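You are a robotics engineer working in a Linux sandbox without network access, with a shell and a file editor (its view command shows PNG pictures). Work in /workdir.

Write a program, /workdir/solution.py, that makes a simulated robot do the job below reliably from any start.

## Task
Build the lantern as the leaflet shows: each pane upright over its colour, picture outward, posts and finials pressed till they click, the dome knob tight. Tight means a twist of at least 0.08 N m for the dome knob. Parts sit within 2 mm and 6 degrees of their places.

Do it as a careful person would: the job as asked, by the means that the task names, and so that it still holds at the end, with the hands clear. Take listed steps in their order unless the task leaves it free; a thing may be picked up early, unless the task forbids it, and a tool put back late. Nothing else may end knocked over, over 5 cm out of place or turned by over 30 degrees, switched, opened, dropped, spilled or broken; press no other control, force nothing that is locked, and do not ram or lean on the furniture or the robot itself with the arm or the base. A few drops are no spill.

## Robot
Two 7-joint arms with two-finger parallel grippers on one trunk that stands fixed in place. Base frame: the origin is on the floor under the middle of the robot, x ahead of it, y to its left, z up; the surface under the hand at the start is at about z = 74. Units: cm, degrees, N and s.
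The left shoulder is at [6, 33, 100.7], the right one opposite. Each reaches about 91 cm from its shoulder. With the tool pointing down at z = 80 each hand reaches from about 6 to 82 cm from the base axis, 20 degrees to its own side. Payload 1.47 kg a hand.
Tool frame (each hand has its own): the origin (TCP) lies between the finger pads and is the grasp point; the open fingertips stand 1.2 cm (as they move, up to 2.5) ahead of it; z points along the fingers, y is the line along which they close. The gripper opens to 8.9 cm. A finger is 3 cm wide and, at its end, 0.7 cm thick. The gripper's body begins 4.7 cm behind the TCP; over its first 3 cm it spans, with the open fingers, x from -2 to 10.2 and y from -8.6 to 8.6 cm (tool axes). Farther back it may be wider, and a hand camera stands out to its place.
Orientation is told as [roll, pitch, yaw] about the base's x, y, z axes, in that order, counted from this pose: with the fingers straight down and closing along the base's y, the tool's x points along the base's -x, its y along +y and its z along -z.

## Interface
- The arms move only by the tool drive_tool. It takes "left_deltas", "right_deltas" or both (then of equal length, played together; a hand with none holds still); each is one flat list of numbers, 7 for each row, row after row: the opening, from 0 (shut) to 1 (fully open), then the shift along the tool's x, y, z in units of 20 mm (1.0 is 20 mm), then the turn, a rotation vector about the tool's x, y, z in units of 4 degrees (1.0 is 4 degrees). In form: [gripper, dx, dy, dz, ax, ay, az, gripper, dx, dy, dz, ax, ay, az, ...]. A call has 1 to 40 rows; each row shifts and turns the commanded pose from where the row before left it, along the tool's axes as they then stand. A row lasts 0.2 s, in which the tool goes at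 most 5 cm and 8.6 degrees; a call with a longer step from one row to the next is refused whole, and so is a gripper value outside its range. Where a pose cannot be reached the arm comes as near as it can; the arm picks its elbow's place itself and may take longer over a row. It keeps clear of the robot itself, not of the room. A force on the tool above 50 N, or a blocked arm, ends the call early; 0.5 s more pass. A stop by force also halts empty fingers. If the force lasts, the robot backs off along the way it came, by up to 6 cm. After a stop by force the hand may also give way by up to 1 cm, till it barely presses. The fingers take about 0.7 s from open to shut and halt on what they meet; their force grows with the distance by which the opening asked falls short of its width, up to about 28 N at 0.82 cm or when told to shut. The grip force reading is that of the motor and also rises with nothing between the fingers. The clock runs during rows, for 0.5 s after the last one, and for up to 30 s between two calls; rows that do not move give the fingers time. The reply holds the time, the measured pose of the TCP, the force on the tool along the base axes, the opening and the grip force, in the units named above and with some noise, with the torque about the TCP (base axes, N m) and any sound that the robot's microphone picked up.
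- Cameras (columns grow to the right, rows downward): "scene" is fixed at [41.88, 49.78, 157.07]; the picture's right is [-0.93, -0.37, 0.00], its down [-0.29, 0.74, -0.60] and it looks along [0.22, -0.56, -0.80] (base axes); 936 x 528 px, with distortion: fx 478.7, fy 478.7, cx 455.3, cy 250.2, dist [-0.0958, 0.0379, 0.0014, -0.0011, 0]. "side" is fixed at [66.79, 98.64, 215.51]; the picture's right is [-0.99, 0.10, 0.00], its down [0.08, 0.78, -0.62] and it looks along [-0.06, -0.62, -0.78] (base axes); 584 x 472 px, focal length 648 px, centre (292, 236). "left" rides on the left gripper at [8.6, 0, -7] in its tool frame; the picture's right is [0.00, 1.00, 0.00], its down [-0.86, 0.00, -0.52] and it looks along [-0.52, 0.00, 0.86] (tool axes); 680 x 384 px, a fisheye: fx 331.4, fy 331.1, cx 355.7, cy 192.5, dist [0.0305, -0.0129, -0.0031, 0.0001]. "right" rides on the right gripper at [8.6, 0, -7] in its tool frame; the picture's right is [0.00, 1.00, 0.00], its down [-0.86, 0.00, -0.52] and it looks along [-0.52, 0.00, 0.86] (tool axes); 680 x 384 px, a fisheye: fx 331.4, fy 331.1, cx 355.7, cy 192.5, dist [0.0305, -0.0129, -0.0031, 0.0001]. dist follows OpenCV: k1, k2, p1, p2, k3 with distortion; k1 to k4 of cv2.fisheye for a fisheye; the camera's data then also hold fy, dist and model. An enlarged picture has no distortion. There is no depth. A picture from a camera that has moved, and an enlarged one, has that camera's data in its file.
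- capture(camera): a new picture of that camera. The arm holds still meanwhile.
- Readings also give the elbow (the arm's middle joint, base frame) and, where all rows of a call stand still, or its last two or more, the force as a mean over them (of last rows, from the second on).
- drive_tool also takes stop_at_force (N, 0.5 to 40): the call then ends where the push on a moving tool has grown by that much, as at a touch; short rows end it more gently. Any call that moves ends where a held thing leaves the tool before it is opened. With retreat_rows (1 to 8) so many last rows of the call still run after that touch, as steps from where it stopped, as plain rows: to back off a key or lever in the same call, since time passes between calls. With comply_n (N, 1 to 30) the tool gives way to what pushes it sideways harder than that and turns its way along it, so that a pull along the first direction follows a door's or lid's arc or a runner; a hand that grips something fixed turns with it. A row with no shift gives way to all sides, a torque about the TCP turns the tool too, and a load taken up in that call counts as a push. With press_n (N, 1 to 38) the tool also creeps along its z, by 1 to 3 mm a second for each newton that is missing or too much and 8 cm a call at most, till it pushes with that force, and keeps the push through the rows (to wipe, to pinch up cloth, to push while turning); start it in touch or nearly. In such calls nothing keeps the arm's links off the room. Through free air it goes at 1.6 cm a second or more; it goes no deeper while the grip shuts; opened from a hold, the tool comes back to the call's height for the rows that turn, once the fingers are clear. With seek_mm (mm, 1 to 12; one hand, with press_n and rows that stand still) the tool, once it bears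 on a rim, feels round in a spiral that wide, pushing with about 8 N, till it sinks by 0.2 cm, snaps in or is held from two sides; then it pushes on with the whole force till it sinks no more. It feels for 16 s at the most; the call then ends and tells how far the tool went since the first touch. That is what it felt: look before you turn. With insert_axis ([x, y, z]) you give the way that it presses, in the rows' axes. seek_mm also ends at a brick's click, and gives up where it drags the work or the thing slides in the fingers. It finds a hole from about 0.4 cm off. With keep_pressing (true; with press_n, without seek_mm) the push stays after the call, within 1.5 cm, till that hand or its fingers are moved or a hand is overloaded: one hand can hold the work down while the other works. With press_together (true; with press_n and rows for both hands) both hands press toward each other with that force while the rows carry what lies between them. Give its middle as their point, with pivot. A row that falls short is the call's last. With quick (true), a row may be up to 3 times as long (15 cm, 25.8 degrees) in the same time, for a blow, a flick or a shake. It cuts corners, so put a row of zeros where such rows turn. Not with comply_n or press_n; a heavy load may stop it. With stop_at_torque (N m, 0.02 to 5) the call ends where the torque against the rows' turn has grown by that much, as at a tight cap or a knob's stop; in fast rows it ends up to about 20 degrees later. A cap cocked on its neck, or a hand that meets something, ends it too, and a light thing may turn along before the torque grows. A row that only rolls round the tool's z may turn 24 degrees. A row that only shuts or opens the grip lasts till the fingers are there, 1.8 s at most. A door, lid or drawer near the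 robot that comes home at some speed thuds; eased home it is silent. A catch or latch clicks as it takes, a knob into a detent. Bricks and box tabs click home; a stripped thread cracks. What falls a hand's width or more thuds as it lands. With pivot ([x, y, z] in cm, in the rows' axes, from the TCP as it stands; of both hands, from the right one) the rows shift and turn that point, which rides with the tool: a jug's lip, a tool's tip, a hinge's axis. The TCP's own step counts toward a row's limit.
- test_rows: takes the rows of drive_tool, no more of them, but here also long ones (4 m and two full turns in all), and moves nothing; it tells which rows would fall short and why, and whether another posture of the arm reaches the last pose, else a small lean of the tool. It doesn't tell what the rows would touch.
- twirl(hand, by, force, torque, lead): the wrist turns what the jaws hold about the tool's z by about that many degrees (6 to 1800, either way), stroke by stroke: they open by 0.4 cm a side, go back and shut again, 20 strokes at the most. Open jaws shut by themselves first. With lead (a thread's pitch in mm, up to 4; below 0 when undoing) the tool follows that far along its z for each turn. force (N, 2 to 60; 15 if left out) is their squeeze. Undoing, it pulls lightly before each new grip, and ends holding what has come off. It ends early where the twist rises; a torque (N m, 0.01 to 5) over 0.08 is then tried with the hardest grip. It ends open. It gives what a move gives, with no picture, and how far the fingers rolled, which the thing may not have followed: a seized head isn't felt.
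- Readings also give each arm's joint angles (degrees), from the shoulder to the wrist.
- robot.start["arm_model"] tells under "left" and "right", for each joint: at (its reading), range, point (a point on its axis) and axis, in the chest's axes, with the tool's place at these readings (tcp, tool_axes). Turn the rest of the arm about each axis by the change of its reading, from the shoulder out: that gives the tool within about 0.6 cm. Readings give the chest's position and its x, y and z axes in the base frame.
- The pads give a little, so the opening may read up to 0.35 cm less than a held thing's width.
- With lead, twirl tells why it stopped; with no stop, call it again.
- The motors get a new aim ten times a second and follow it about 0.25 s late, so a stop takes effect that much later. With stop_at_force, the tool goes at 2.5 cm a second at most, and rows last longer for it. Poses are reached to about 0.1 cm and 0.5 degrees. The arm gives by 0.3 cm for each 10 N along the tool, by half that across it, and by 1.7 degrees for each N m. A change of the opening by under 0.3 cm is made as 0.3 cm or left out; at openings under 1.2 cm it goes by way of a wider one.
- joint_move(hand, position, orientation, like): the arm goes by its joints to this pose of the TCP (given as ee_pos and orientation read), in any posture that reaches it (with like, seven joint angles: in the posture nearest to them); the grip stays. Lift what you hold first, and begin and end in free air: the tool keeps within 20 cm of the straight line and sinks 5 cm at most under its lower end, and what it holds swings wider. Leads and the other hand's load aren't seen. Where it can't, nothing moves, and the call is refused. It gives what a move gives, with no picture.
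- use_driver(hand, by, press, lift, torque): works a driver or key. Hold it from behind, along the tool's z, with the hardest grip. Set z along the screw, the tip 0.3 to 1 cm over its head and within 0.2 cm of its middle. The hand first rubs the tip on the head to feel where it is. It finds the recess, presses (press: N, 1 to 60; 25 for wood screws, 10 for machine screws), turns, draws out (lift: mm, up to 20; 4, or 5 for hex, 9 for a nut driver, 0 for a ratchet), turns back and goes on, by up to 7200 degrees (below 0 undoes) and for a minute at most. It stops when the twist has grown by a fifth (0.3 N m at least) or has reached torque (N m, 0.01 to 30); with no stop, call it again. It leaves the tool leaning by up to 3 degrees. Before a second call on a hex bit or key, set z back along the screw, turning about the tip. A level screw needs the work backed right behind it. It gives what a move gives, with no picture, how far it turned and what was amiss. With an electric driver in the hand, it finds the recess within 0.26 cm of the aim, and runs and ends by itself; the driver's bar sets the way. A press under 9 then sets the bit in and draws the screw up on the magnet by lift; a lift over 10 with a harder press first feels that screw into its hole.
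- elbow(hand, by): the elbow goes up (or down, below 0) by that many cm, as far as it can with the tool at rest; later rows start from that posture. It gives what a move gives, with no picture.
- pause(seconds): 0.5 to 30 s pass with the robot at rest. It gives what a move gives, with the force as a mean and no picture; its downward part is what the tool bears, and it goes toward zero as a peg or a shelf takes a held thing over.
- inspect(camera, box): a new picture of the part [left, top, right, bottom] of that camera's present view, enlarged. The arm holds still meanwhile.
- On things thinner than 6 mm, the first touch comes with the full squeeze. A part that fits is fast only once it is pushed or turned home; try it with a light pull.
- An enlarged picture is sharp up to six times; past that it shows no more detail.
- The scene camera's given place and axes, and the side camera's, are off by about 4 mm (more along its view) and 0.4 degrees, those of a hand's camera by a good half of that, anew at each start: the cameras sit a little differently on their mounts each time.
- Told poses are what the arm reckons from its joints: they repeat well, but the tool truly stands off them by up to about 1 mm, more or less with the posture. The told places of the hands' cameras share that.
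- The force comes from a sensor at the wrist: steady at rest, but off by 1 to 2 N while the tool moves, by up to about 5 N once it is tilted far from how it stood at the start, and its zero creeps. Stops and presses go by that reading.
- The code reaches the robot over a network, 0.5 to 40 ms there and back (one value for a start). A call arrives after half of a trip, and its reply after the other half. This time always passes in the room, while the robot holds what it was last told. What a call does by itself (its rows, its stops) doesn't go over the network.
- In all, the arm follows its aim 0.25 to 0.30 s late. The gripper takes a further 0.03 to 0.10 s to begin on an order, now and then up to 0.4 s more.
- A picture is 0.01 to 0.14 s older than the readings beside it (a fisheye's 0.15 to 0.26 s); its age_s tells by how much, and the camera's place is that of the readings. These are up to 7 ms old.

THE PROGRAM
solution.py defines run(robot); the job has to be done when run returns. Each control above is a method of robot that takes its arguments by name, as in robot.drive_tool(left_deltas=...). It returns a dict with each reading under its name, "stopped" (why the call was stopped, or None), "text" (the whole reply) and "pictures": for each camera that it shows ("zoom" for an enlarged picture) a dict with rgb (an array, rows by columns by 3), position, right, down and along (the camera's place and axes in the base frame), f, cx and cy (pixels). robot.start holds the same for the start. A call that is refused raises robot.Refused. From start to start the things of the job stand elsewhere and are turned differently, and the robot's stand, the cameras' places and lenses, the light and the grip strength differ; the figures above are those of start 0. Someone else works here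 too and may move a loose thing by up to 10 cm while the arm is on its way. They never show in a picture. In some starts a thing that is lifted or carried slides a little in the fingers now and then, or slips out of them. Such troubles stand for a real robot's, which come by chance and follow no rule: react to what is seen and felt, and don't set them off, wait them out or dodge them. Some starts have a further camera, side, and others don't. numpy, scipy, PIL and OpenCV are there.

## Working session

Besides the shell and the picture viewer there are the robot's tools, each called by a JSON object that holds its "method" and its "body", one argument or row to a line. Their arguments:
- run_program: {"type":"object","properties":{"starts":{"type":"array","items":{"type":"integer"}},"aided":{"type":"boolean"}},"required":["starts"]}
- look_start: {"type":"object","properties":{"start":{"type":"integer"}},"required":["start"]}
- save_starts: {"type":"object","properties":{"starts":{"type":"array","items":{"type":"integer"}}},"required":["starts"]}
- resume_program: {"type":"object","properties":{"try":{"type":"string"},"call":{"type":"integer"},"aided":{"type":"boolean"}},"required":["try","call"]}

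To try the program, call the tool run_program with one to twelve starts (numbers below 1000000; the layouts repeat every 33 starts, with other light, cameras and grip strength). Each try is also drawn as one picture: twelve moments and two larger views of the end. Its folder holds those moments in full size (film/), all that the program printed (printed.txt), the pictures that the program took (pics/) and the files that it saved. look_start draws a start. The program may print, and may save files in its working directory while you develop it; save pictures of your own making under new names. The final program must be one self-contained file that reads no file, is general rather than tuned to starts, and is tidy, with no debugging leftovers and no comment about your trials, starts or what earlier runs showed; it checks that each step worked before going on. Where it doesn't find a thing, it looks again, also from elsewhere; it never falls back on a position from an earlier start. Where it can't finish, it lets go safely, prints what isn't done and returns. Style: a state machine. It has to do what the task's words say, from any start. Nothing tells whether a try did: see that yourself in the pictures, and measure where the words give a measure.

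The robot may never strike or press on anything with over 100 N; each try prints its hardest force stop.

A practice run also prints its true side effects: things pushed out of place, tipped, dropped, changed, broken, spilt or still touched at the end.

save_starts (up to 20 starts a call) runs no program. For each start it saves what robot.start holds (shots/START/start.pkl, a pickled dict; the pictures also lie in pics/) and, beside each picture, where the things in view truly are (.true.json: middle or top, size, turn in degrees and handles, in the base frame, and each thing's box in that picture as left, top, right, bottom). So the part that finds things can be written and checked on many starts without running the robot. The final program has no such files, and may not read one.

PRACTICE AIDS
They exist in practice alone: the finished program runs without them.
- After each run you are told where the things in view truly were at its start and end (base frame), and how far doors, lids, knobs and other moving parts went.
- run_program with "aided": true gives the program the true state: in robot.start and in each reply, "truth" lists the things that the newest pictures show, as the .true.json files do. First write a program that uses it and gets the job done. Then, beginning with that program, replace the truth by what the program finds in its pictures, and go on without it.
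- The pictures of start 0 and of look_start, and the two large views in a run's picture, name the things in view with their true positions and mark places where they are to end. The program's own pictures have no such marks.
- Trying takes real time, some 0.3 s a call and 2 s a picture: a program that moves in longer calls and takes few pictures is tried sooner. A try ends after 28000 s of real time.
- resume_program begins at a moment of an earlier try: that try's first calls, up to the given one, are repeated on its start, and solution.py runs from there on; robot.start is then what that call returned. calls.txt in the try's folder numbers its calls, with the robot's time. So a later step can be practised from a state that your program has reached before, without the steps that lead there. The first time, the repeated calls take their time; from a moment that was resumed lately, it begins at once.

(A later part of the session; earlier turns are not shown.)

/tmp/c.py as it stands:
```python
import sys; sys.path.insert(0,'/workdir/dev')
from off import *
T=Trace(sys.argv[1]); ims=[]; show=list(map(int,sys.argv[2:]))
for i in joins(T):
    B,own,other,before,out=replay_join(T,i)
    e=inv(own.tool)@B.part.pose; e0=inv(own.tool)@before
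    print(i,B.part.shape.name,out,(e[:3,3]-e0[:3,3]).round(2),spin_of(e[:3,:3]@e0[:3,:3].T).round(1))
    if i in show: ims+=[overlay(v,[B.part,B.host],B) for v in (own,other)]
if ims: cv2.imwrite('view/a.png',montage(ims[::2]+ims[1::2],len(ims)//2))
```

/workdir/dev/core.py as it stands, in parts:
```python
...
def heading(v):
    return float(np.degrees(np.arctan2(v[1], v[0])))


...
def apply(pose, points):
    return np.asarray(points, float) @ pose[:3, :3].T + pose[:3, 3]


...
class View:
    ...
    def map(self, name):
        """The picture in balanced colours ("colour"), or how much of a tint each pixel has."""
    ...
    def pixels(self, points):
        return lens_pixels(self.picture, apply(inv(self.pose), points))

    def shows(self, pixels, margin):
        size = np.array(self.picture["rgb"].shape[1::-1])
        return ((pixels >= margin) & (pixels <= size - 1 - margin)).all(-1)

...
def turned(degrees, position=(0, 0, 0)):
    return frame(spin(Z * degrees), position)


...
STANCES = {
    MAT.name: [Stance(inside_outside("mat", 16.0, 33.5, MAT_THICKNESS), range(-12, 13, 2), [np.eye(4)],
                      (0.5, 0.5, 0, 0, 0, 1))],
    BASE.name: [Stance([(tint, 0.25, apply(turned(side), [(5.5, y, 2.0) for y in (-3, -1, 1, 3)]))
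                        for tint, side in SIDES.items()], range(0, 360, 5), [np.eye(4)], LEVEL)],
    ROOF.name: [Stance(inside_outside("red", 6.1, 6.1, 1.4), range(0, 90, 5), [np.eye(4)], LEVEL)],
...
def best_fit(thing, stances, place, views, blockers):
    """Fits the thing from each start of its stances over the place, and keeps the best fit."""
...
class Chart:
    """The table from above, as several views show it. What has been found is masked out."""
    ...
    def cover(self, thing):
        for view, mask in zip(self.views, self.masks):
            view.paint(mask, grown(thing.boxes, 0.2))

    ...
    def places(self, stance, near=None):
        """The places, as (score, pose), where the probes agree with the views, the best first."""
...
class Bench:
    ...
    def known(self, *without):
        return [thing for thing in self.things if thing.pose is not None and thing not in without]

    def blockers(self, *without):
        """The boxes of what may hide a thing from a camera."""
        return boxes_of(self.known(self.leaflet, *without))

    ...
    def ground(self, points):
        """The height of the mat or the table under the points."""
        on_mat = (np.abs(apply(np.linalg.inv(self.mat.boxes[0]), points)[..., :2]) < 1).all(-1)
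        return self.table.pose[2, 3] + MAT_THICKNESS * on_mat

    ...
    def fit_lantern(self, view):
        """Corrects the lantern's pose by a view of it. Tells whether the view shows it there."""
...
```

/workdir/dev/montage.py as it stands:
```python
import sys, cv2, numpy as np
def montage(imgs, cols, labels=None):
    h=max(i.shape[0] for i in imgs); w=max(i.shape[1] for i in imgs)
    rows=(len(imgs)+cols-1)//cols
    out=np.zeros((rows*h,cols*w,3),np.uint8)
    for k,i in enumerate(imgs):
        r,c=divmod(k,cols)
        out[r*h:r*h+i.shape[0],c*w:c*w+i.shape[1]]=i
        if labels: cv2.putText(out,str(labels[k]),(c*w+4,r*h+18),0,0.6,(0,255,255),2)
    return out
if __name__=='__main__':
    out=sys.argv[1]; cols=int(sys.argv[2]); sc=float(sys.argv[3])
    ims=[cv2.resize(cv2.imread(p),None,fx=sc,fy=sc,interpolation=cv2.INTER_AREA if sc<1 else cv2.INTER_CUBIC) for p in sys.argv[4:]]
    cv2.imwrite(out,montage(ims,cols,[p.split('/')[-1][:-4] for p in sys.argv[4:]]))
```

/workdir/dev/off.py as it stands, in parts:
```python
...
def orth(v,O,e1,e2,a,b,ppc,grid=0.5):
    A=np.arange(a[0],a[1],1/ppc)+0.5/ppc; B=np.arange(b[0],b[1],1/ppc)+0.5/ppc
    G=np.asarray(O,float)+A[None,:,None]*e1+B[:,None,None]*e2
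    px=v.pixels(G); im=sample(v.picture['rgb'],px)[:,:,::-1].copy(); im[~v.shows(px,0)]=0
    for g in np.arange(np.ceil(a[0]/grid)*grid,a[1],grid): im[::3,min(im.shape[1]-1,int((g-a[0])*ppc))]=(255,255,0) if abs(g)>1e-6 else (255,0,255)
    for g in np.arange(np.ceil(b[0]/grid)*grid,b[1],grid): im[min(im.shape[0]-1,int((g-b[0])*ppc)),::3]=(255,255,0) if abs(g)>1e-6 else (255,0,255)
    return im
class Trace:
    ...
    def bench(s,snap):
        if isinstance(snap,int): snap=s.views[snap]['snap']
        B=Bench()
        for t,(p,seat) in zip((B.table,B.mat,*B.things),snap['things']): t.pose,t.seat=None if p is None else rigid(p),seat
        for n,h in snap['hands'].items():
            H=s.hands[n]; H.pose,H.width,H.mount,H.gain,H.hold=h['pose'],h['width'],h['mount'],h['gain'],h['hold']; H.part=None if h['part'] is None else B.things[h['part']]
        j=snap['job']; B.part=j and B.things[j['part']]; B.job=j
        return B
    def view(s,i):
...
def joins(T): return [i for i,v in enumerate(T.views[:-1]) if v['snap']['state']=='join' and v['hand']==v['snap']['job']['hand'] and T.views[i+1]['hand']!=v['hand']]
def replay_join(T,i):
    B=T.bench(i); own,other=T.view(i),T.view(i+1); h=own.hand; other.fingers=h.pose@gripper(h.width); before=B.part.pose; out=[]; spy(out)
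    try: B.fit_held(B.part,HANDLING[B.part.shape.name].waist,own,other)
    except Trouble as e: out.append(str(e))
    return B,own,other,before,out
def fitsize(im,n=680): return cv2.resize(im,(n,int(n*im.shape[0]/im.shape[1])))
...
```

```bash
cd /workdir; grep -v "view" runs/023_start307/keep/log.txt | cut -c1-220 | tail -50; echo; grep -v "view\|fly" runs/023_start300/keep/log.txt | cut -c1-200 | head -40
```

```text
 380  685.4    feel 0.75 left 0.25 z 85.97 force [-1.2 -0.8  4.2] aside [-0.01  0.02] calls 6
 391  698.9    feel 0.75 left 0.40 z 86.06 force [-1.4 -1.1  4.6] aside [-0.02 -0.01] calls 5
 403  713.6    feel 0.75 left -0.04 z 85.68 force [0.  0.1 0.2] aside [-0.01 -0.01] calls 6
 408  719.4    feel 0.63 left 0.30 z 85.35 force [-0.9 -0.9  6.2] aside [0.09 0.08] calls 5
 410  722.1    grip 3.20 -> 3.21 [-0.2  0.   0.4]
 411  724.5 VERIFY [719s]
 412  724.5    fit base x1 support 0.90 [-0.02  0.05  0.01] [ 0.2 -0.2  0.1]
 412  724.5    fit post x1 support 0.85 [ 0.02 -0.04  0.07] [ 0.2 -0.  -0.1]
 412  724.5 CHOOSE [720s]
 412  724.5 FASTEN [720s]
 414  728.7    fly right True [44.  -3.9 95.2] lean 0 cam 120 [ 20.   3.  18. 116.  -1.  61. -82.] slack 20.4
 415  728.7    fit base x1 support 0.86 [-0.   -0.03  0.04] [-0.1 -0.2  0. ]
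 426  742.9    HEARD snap
 426  742.9    feel 1.50 left 0.94 z 89.20 force [-7.4 -5.8 22.5] aside [0.1  0.06] calls 10
 430  748.0 CHOOSE [740s]
 430  748.0 !! TROUBLE the green pane is not to be seen
 430  748.0 RECOVER [740s]
 430  748.0 SURVEY [740s]
 432  752.0    fly right True [ 33.7 -18.1 109.8] lean 8 cam 180 [  26.  -38.    4.  130.   -2.   80. -151.] slack 26.2
 435  759.1    fly right True [ 46.4 -18.1 105.8] lean 36 cam -0 [-24. -45.  43. 144.  29.  38.   1.] slack 33.4
 438  762.5    fly right True [ 46.4   3.9 105.8] lean 36 cam -0 [-43. -42.  78. 117.  26.  46.  28.] slack 20.8
 441  768.9    fly right True [ 33.  -29.5 113.1] lean 24 cam -118 [-41. -50.  14. 131.  35.  98.  90.] slack 28.1
 443  773.5    fly left True [ 33.7   7.9 109.8] lean 8 cam 180 [-61. -77.  44. 115.  56. 115. 169.] slack 22.2
 446  776.9    fly left True [ 33.7  31.9 109.8] lean 8 cam 180 [-69. -66.  33. 131.  37. 102. 138.] slack 28.4
 449  784.1    fly left True [ 46.4  27.9 105.8] lean 36 cam -0 [-23. -45.  28. 149.  28.  37. -12.] slack 35.9
 450  784.1    survey missing [] 10s
 450  784.1      mat [46.5, 1.0, 74.3] t0 h0 | base [49.0, 1.0, 75.7] t0 h0 | roof [44.9, -23.2, 76.2] t0 h61 | leafle [81.4, -1.8, 87.7] t0 h4 | green  [37.7, 17.3, 80.2] t1 h180 | blue p [53.9, 17.3, 79.8] t2 h180 | re
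 450  784.1 CHOOSE [774s]
 451  784.1 PICK [780s] green pane left seat [49.   5.7 76.7] cost 0.0
 453  798.8    fly left True [37.5 17.3 90. ] lean 1 cam -90 [ -0. -21.  26. 148.  12.  51. -73.] slack 34.3
 454  798.8    fit green pane x1 support 0.52 [-0.13 -0.01  0.04] [-0.1  1.1  0.3]
 457  805.2    grip 0.00 -> 0.28 [-0.1 -0.   0.1]
 458  807.0 JOIN [790s]
 460  808.1    stopped drive_tool stopped in row 4 (left hand): the held thing left the tool; the commanded pose is now the measured one
 460  808.1 !! TROUBLE the green pane slipped out of the fingers
 460  808.1 RECOVER [791s]
 463  812.2 SURVEY [793s]
 465  820.6    fly left True [ 33.   31.5 113.1] lean 24 cam 118 [-54. -50.  18. 130.  38. 103.  82.] slack 27.7
 467  825.1    fly right True [ 37.7 -23.4 109.7] lean 8 cam 180 [-60. -61.  41. 125.  40.  98. 155.] slack 25.5
 470  832.3    fly right True [ 50.5 -23.4 105.8] lean 36 cam -0 [-22. -34.  34. 142.  20.  32.  -1.] slack 32.3
 473  835.7    fly right True [ 50.5  -1.4 105.8] lean 36 cam -0 [-42. -30.  74. 121.  12.  38.  30.] slack 22.3
 476  842.1    fly right True [ 33.  -29.5 113.1] lean 24 cam -118 [-38. -50.  12. 132.  34.  97.  92.] slack 28.1
 478  846.7    fly left True [ 37.7   2.6 109.7] lean 8 cam 180 [-67. -74.  50. 104.  62. 114. 175.] slack 17.8
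 481  850.1    fly left True [ 37.7  26.6 109.7] lean 8 cam 180 [-73. -67.  40. 125.  45. 104. 144.] slack 26.0
 484  857.3    fly left True [ 50.5  22.6 105.8] lean 36 cam -0 [-38. -42.  47. 140.  39.  38. -13.] slack 32.1
 485  857.3    survey missing ['green pane', 'red pane'] 9s
 485  857.3      mat [46.6, 1.0, 74.3] t0 h0 | base [49.0, 1.0, 75.7] t0 h0 | roof [44.9, -23.2, 76.1] t1 h61 | leafle [81.1, -0.0, 87.7] t0 h4 | blue p [53.7, 17.3, 80.1] t1 h-179 | yellow [53.8, 27.8, 79.8] t2 h180 | p
 485  857.3 CHOOSE [829s]
 485  857.3 !! TROUBLE the green pane is not to be seen
 485  857.3 RECOVER [829s]

   2    0.0 SURVEY [2s]
  39   77.6    fit base x7 support 0.85 [ 0.16 -0.1  -0.01] [-0.1 -0.1 -0. ]
  54  109.2    fit base x7 support 0.89 [ 0.06  0.03 -0.05] [ 0.1  0.  -0. ]
  54  109.2    survey missing [] 20s
  54  109.2      mat [51.5, 1.0, 74.3] t0 h0 | base [54.0, 1.0, 75.7] t0 h0 | roof [52.0, -25.2, 76.3] t1 h-0 | post [64.1, -28.3, 81.1] t0 h2 | post [64.1, -23.1, 81.3] t0 h89 | post [64.0, -17.8, 81
  54  109.2 CHOOSE [118s]
  61  140.4    found tea light [67.62  3.13 74.96] tilt 0 heading 0 0.2s
  61  140.4 !! TROUBLE there is no way to handle the tea light
  61  140.4 RECOVER [140s]
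  61  140.4 SURVEY [140s]
  82  187.6    survey missing [] 12s
  82  187.6      mat [51.5, 1.0, 74.3] t0 h0 | base [54.0, 1.0, 75.7] t0 h0 | roof [52.0, -25.2, 76.3] t1 h0 | post [64.1, -28.3, 81.2] t0 h87 | post [64.1, -17.9, 81.3] t0 h-0 | post [64.1, -12.7, 81
  82  187.6 CHOOSE [192s]
  88  211.4    found tea light [67.52  3.07 75.76] tilt 0 heading 0 0.1s
  89  211.4 PICK [211s] tea light left seat [54.   1.  75.7] cost 0.0
  92  215.2    fit tea light x1 support 0.65 [ 0.1  -0.01 -0.03] [ 1.9 -2.5  0. ]
  95  222.0    grip 0.00 -> 3.67 [ 0.3 -1.   2.2]
  96  223.6 JOIN [225s]
 100  230.2    fit base x1 support 0.83 [0.05 0.07 0.06] [-0.1  0.3  0.1]
 100  230.2    fit base x1 support 0.91 [-0.04  0.17  0.11] [ 0.2 -0.1  0. ]
 100  230.2    fit tea light x2 support 0.30 [-0.02 -0.08 -0.79] [ 0.1  0.7 -0. ]
 100  230.2    fit tea light x2 support 0.29 [-0.02 -0.08 -0.8 ] [ 0.1  1.3 -0. ]
 100  230.2 !! TROUBLE the tea light is not to be made out in the fingers
 100  230.2 RECOVER [236s]
 100  230.2 SURVEY [236s]
 123  280.6    survey missing [] 12s
 123  280.6      mat [51.5, 1.0, 74.3] t0 h0 | base [54.0, 1.0, 75.7] t0 h0 | roof [52.0, -25.1, 76.3] t1 h0 | post [64.1, -28.4, 81.1] t0 h1 | post [64.1, -23.1, 81.1] t0 h4 | post [64.1, -17.9, 81.2
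 123  280.6 CHOOSE [309s]
 123  280.6 JOIN [309s]
 127  296.7    fit base x1 support 0.84 [0.08 0.03 0.07] [-0.1  0.3  0.1]
 127  296.7    fit base x1 support 0.91 [-0.02  0.13  0.09] [ 0.2 -0.1 -0. ]
 127  296.7    fit tea light x2 support 0.31 [-0.02 -0.08 -0.79] [ 0.1  0.7 -0. ]
 127  296.7    fit tea light x2 support 0.31 [-0.02 -0.09 -0.8 ] [ 0.1  1.4 -0. ]
 127  296.7 !! TROUBLE the tea light is not to be made out in the fingers
 127  296.7 RECOVER [327s]
```

View /workdir/runs/023_start307/film.png

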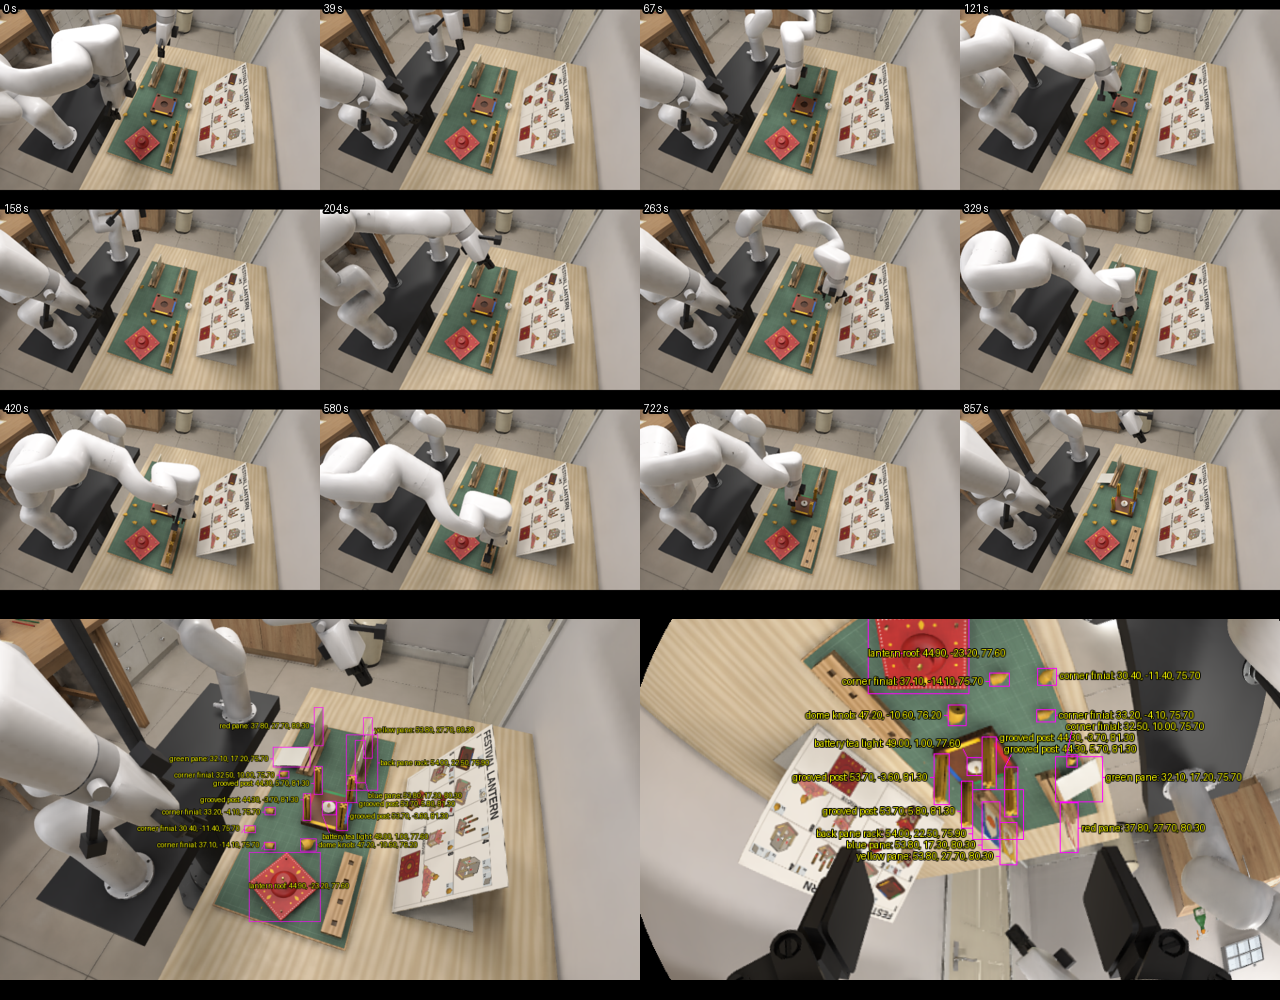

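```bash
cd /workdir; python3 /tmp/c.py runs/023_start305 $(python3 -c "
import sys; sys.path.insert(0,'dev')
from off import *
print(*joins(Trace('runs/023_start305')))"); cp view/a.png view/b.png; python3 /tmp/c.py runs/023_start300 $(python3 -c "
import sys; sys.path.insert(0,'dev')
from off import *
print(joins(Trace('runs/023_start300'))[0])"); python3 -c "
import cv2,numpy as np
a,b=cv2.imread('view/a.png'),cv2.imread('view/b.png'); h=max(a.shape[0],b.shape[0]); 
cv2.imwrite('view/a.png',np.hstack([cv2.copyMakeBorder(x,0,h-x.shape[0],0,0,0) for x in (a,b)]))"; grep -v "view\|fly" runs/023_start307/keep/log.txt | cut -c1-150 | grep "feel\|fit post\|JOIN\|fit tea" 
```

```text
29 tea light [('base', 1, 0.88), ('base', 1, 0.92), ('tea light', 2, 0.27), ('tea light', 2, 0.27), 'the tea light is not to be made out in the fingers'] [ 0.06 -0.01  0.06] [-0.2  4.   0. ]
25 tea light [('base', 1, 0.83), ('base', 1, 0.91), ('tea light', 2, 0.3), ('tea light', 2, 0.29), 'the tea light is not to be made out in the fingers'] [ 0.   -0.08 -0.79] [ 0.1  0.7 -0. ]
33 tea light [('base', 1, 0.84), ('base', 1, 0.91), ('tea light', 2, 0.31), ('tea light', 2, 0.31), 'the tea light is not to be made out in the fingers'] [-0.   -0.09 -0.79] [ 0.1  0.7 -0. ]
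 109  263.4    fit tea light x1 support 0.67 [ 0.01  0.01 -0.08] [-2.6 -0.1  0. ]
 114  272.4 JOIN [272s]
 118  277.8    fit tea light x2 support 0.47 [-0.04 -0.04  0.14] [0.  0.9 0. ]
 118  277.8    fit tea light x2 support 0.47 [-0.04 -0.04  0.13] [-0.   1.1  0. ]
 125  287.0    feel 0.65 left 0.00 z 79.56 force [ 0.1 -0.   0. ] aside [-0.02 -0.01] calls 5
 130  292.8    feel 0.56 left 0.20 z 79.20 force [-1.2  0.9  4.6] aside [-0.02 -0.04] calls 5
 135  299.2    fit tea light x1 support 0.84 [ 0.06  0.05 -0.04] [ 0.1  0.  -0. ]
 163  354.2    feel 1.20 left 0.41 z 77.56 force [-0.6 -0.2  2.4] aside [ 0.03 -0.05] calls 7
 193  405.9    feel 1.20 left 0.41 z 77.39 force [-1.5 -1.4  5.3] aside [0.04 0.03] calls 8
 201  421.8    fit post x1 support 0.90 [0.07 0.08 0.05] [ 0.3 -0.1  1.6]
 205  429.5 JOIN [424s]
 209  435.0    fit post x2 support 0.84 [ 0.1 -0.1 -0.1] [-0.1 -0.1  0. ]
 209  435.0    fit post x2 support 0.84 [ 0.1  -0.11 -0.1 ] [-0.2 -0.1  0.1]
 220  449.3    feel 0.75 left -0.03 z 85.87 force [-0.3 -0.1 -0.2] aside [-0.05  0.09] calls 7
 224  453.9    feel 0.57 left 0.32 z 85.62 force [-1.  -0.7  5.2] aside [0.05 0.01] calls 4
 229  460.1    fit post x1 support 0.81 [-0.03 -0.02  0.04] [ 0.4  0.1 -0.2]
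 244  481.8    feel 1.50 left 0.96 z 89.22 force [-2.  -1.8 19.2] aside [0.17 0.25] calls 11
 253  496.8    fit post x1 support 0.89 [-0.05  0.01  0.05] [-0.4 -0.2  2.9]
 257  504.5 JOIN [513s]
 261  509.9    fit post x2 support 0.82 [ 0.16 -0.08 -0.03] [-0.1 -0.9 -0.1]
 261  509.9    fit post x2 support 0.82 [ 0.16 -0.09 -0.03] [-0.2 -0.9 -0.1]
 271  523.0    feel 0.75 left -0.02 z 85.94 force [ 0.2 -0.3  0.9] aside [-0.02 -0.01] calls 6
 277  530.0    feel 0.65 left 0.30 z 85.59 force [-1.  -1.1  5.6] aside [0.08 0.04] calls 6
 283  537.4    fit post x1 support 0.84 [ 0.01 -0.01  0.06] [ 0.3 -0.1  0. ]
 297  557.6    feel 1.50 left 0.86 z 89.20 force [-1.9 -1.7 14.1] aside [0.13 0.07] calls 10
 306  572.4    fit post x1 support 0.83 [-0.17  0.31  0.03] [ 0.7 -0.6 -2.8]
 310  580.3 JOIN [599s]
 314  585.7    fit post x2 support 0.81 [ 0.26 -0.09 -0.24] [-0.   0.5  0. ]
 314  585.7    fit post x2 support 0.83 [ 0.27 -0.1  -0.24] [-0.1  0.5 -0.1]
 324  598.8    feel 0.75 left -0.03 z 85.80 force [0.  0.1 0.1] aside [-0.03  0.  ] calls 6
 330  605.7    feel 0.70 left 0.28 z 85.38 force [-0.1 -0.5  5.4] aside [0.01 0.05] calls 6
 335  612.0    fit post x1 support 0.91 [-0.02  0.02  0.03] [-0.1  0.  -0.6]
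 351  635.9    feel 1.50 left 0.88 z 89.21 force [-3.9 -3.  21. ] aside [0.06 0.22] calls 11
 359  650.4    fit post x1 support 0.91 [-0.15  0.21  0.06] [-0.   0.4 -1.3]
 365  661.2 JOIN [660s]
 370  672.2    fit post x2 support 0.72 [ 0.23 -0.09 -0.27] [-0.1 -0.3 -0.1]
 370  672.2    fit post x2 support 0.72 [ 0.24 -0.09 -0.27] [-0.1 -0.3 -0.1]
 380  685.4    feel 0.75 left 0.25 z 85.97 force [-1.2 -0.8  4.2] aside [-0.01  0.02] calls 6
 391  698.9    feel 0.75 left 0.40 z 86.06 force [-1.4 -1.1  4.6] aside [-0.02 -0.01] calls 5
 403  713.6    feel 0.75 left -0.04 z 85.68 force [0.  0.1 0.2] aside [-0.01 -0.01] calls 6
 408  719.4    feel 0.63 left 0.30 z 85.35 force [-0.9 -0.9  6.2] aside [0.09 0.08] calls 5
 412  724.5    fit post x1 support 0.85 [ 0.02 -0.04  0.07] [ 0.2 -0.  -0.1]
 426  742.9    feel 1.50 left 0.94 z 89.20 force [-7.4 -5.8 22.5] aside [0.1  0.06] calls 10
 458  807.0 JOIN [790s]
```

View /workdir/view/a.png

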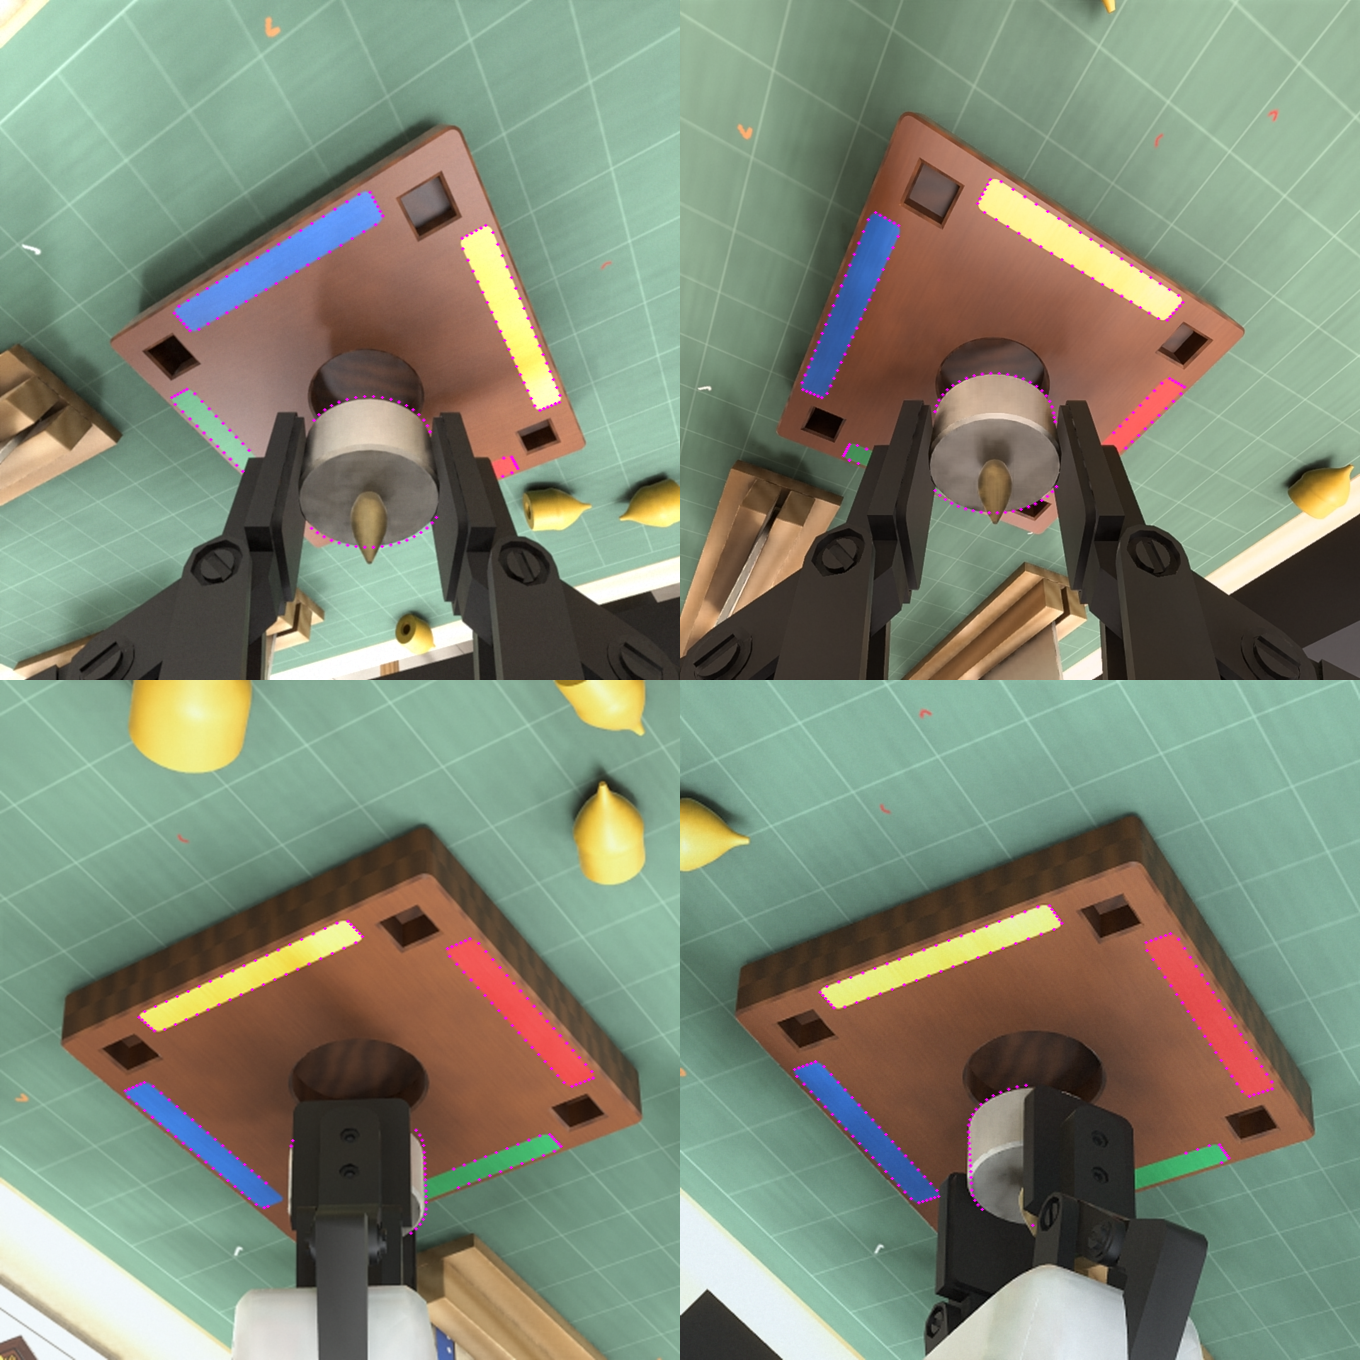

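```bash
cd /workdir; grep "view" runs/023_start305/keep/log.txt | head -16 | tr '\n' ';'; cat > /tmp/j.py <<'E'
import sys; sys.path.insert(0,'/workdir/dev')
from off import *
import core
T=Trace(sys.argv[1]); idx=list(map(int,sys.argv[2:]))
last=[i for i,v in enumerate(T.views) if 'after' in v and i>=idx[-1]][0]
B=T.bench(T.views[last]['after']); views=[T.view(i) for i in idx]
pane=B.panes['green']; pane.pose=None
chart=Chart(views)
for t in B.known(): 
    if t.shape.name in('base','roof','post','leaflet'): chart.cover(t)
chart.points[...,2]=B.ground(chart.points)
st=STANCES[pane.shape.name]
for s,place in itertools.islice(chart.places(st[0]),3):
    print(round(s,2),place[:3,3],heading(place[:3,0]),best_fit(pane,st,place,views,B.blockers(pane)),pane.middle)
pane.pose=turned(180,(37.8,12.3,75.4)); ims=[]
for v in views:
    u=v.pixels(pane.middle).astype(int)
    if v.shows(u,5):
        c=lambda im: cv2.resize(cv2.getRectSubPix(im,(140,140),tuple(map(float,u))),None,fx=3,fy=3)
        ims+=[c(v.picture['rgb'][:,:,::-1].copy()),c(cv2.cvtColor((v.map('green')*255).astype(np.uint8),cv2.COLOR_GRAY2BGR))]
cv2.imwrite('view/a.png',montage(ims[::2]+ims[1::2],len(ims)//2))
E
python3 /tmp/j.py runs/023_start305 0 1 2 3 4 5
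```

```text
   8   14.0    view 0 right f=331;  11   21.2    view 1 right f=331;  14   24.7    view 2 right f=331;  20   42.2    view 3 left f=331;  23   45.9    view 4 left f=331;  26   53.1    view 5 left f=331;  29   58.3    view 6 left f=972;  32   63.2    view 7 left f=973;  35   68.1    view 8 left f=973;  39   78.4    view 9 left f=970;  44   90.0    view 10 right f=974;  47   94.9    view 11 right f=971;  50   99.8    view 12 right f=972;  54  110.1    view 13 right f=970;  58  132.7    view 14 right f=331;  61  140.0    view 15 right f=331;
```

View /workdir/view/a.png

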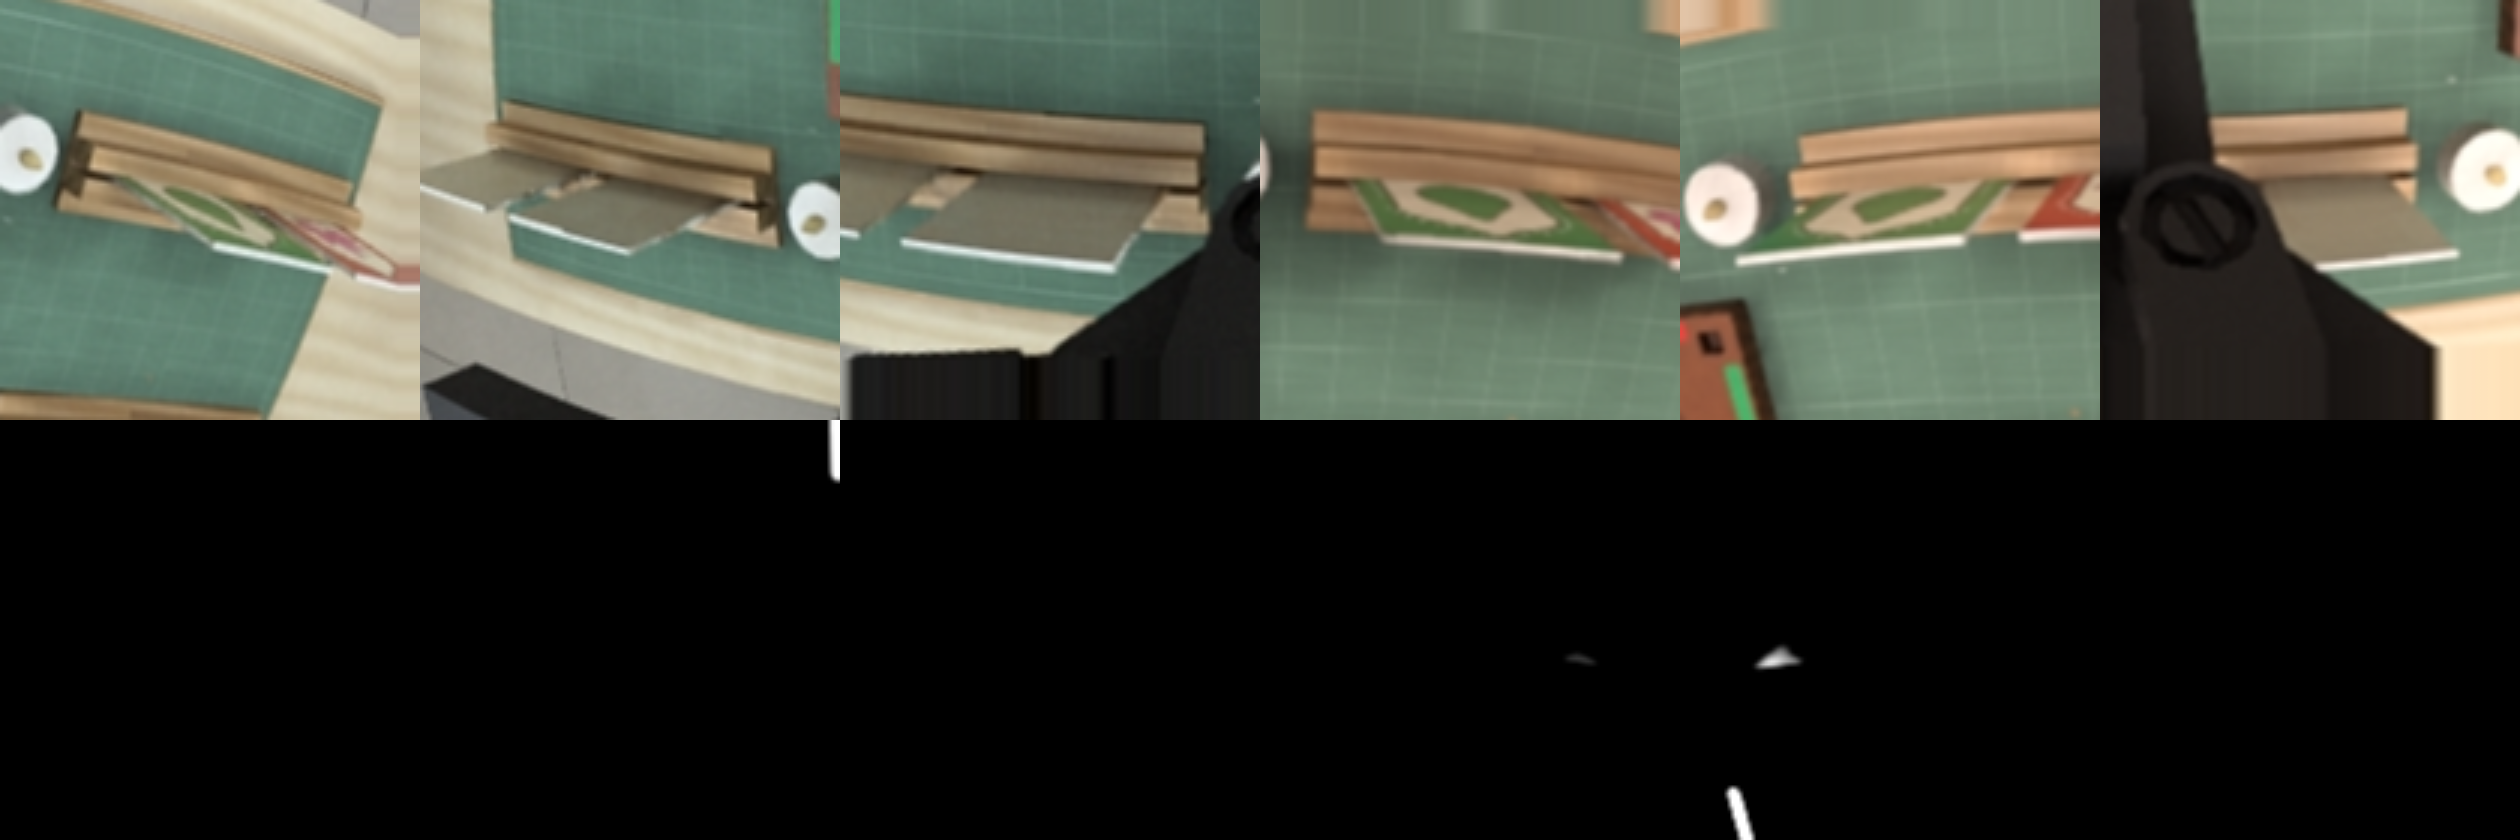

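```bash
cd /workdir; cat > /tmp/k.py <<'E'
import sys; sys.path.insert(0,'/workdir/dev')
from off import *
T=Trace(sys.argv[1]); ims=[]
for i in map(int,sys.argv[2:]):
    v=T.view(i); im=fitsize(v.picture['rgb'][:,:,::-1].copy(),560); cv2.putText(im,f'{i} {T.views[i]["snap"]["state"]}',(5,20),0,0.7,(0,255,255),2); ims.append(im)
cv2.imwrite('view/a.png',montage(ims,3))
E
python3 /tmp/k.py runs/022_start200 43 44 45 47 48 49 55 56 57
```

```text
(no output)
```

View /workdir/view/a.png

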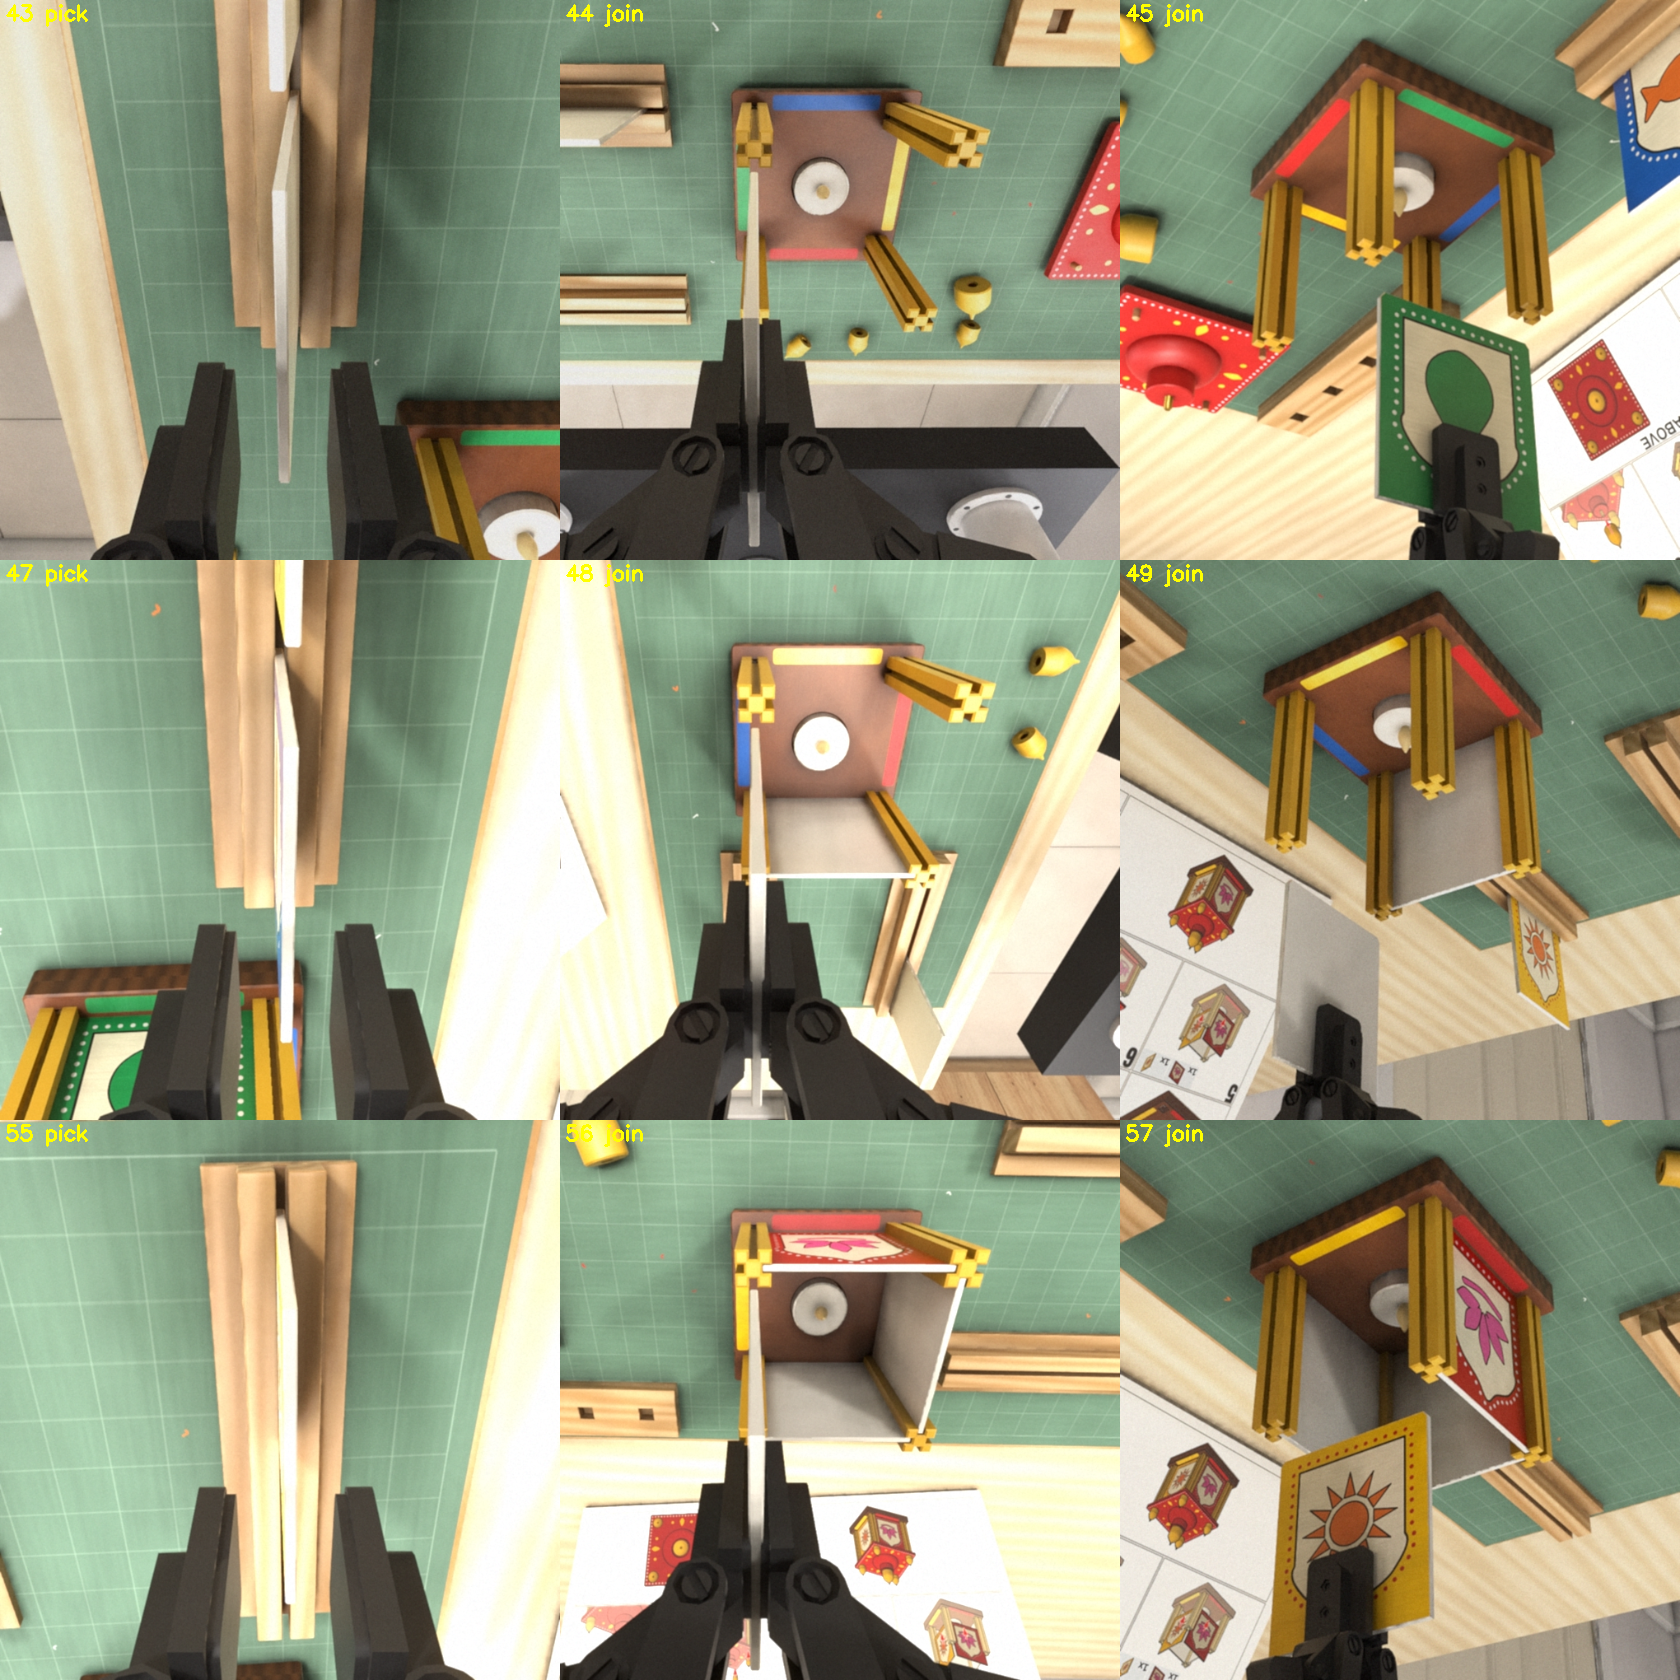

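```bash
cd /workdir; cat > /tmp/l.py <<'E'
import sys; sys.path.insert(0,'/workdir/dev')
from off import *
T=Trace('runs/022_start200'); ims=[]
for i in (44,52,56):
    B,own,other,before,out=replay_join(T,i); p=B.part.pose
    ims.append(orth(other,apply(p,(0.15,0,0)),p[:3,1],-p[:3,2],(-5,5),(-10.5,0.5),50,1.0))
B=T.bench(79); v=T.view(79); B.fit_lantern(v); p=B.panes['blue'].pose
ims.append(orth(v,apply(p,(0.15,0,0)),p[:3,1],-p[:3,2],(-5,5),(-10.5,0.5),50,1.0))
cv2.imwrite('view/a.png',montage(ims,4))
E
python3 /tmp/l.py; ls runs/*/keep/ | head -80 | tr '\n' ' '
```

```text
runs/007_start2/keep/: calib_left.pkl calib_right.pkl grip.pkl  runs/008_start2/keep/: geom.pkl  runs/009_start2/keep/: geom.pkl  runs/015_start2/keep/: stand.pkl  runs/016_start2/keep/: top.pkl  runs/019_start103/keep/: gather.pkl  runs/019_start118/keep/: gather.pkl  runs/019_start122/keep/: gather.pkl  runs/019_start125/keep/: gather.pkl  runs/019_start130/keep/: gather.pkl  runs/019_start131/keep/: gather.pkl  runs/021_start203/keep/: log.txt trace.pkl  runs/022_start200/keep/: log.txt trace.pkl  runs/023_start300/keep/: log.txt trace.pkl  runs/023_start305/keep/: log.txt trace.pkl  runs/023_start307/keep/: log.txt trace.pkl 
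```

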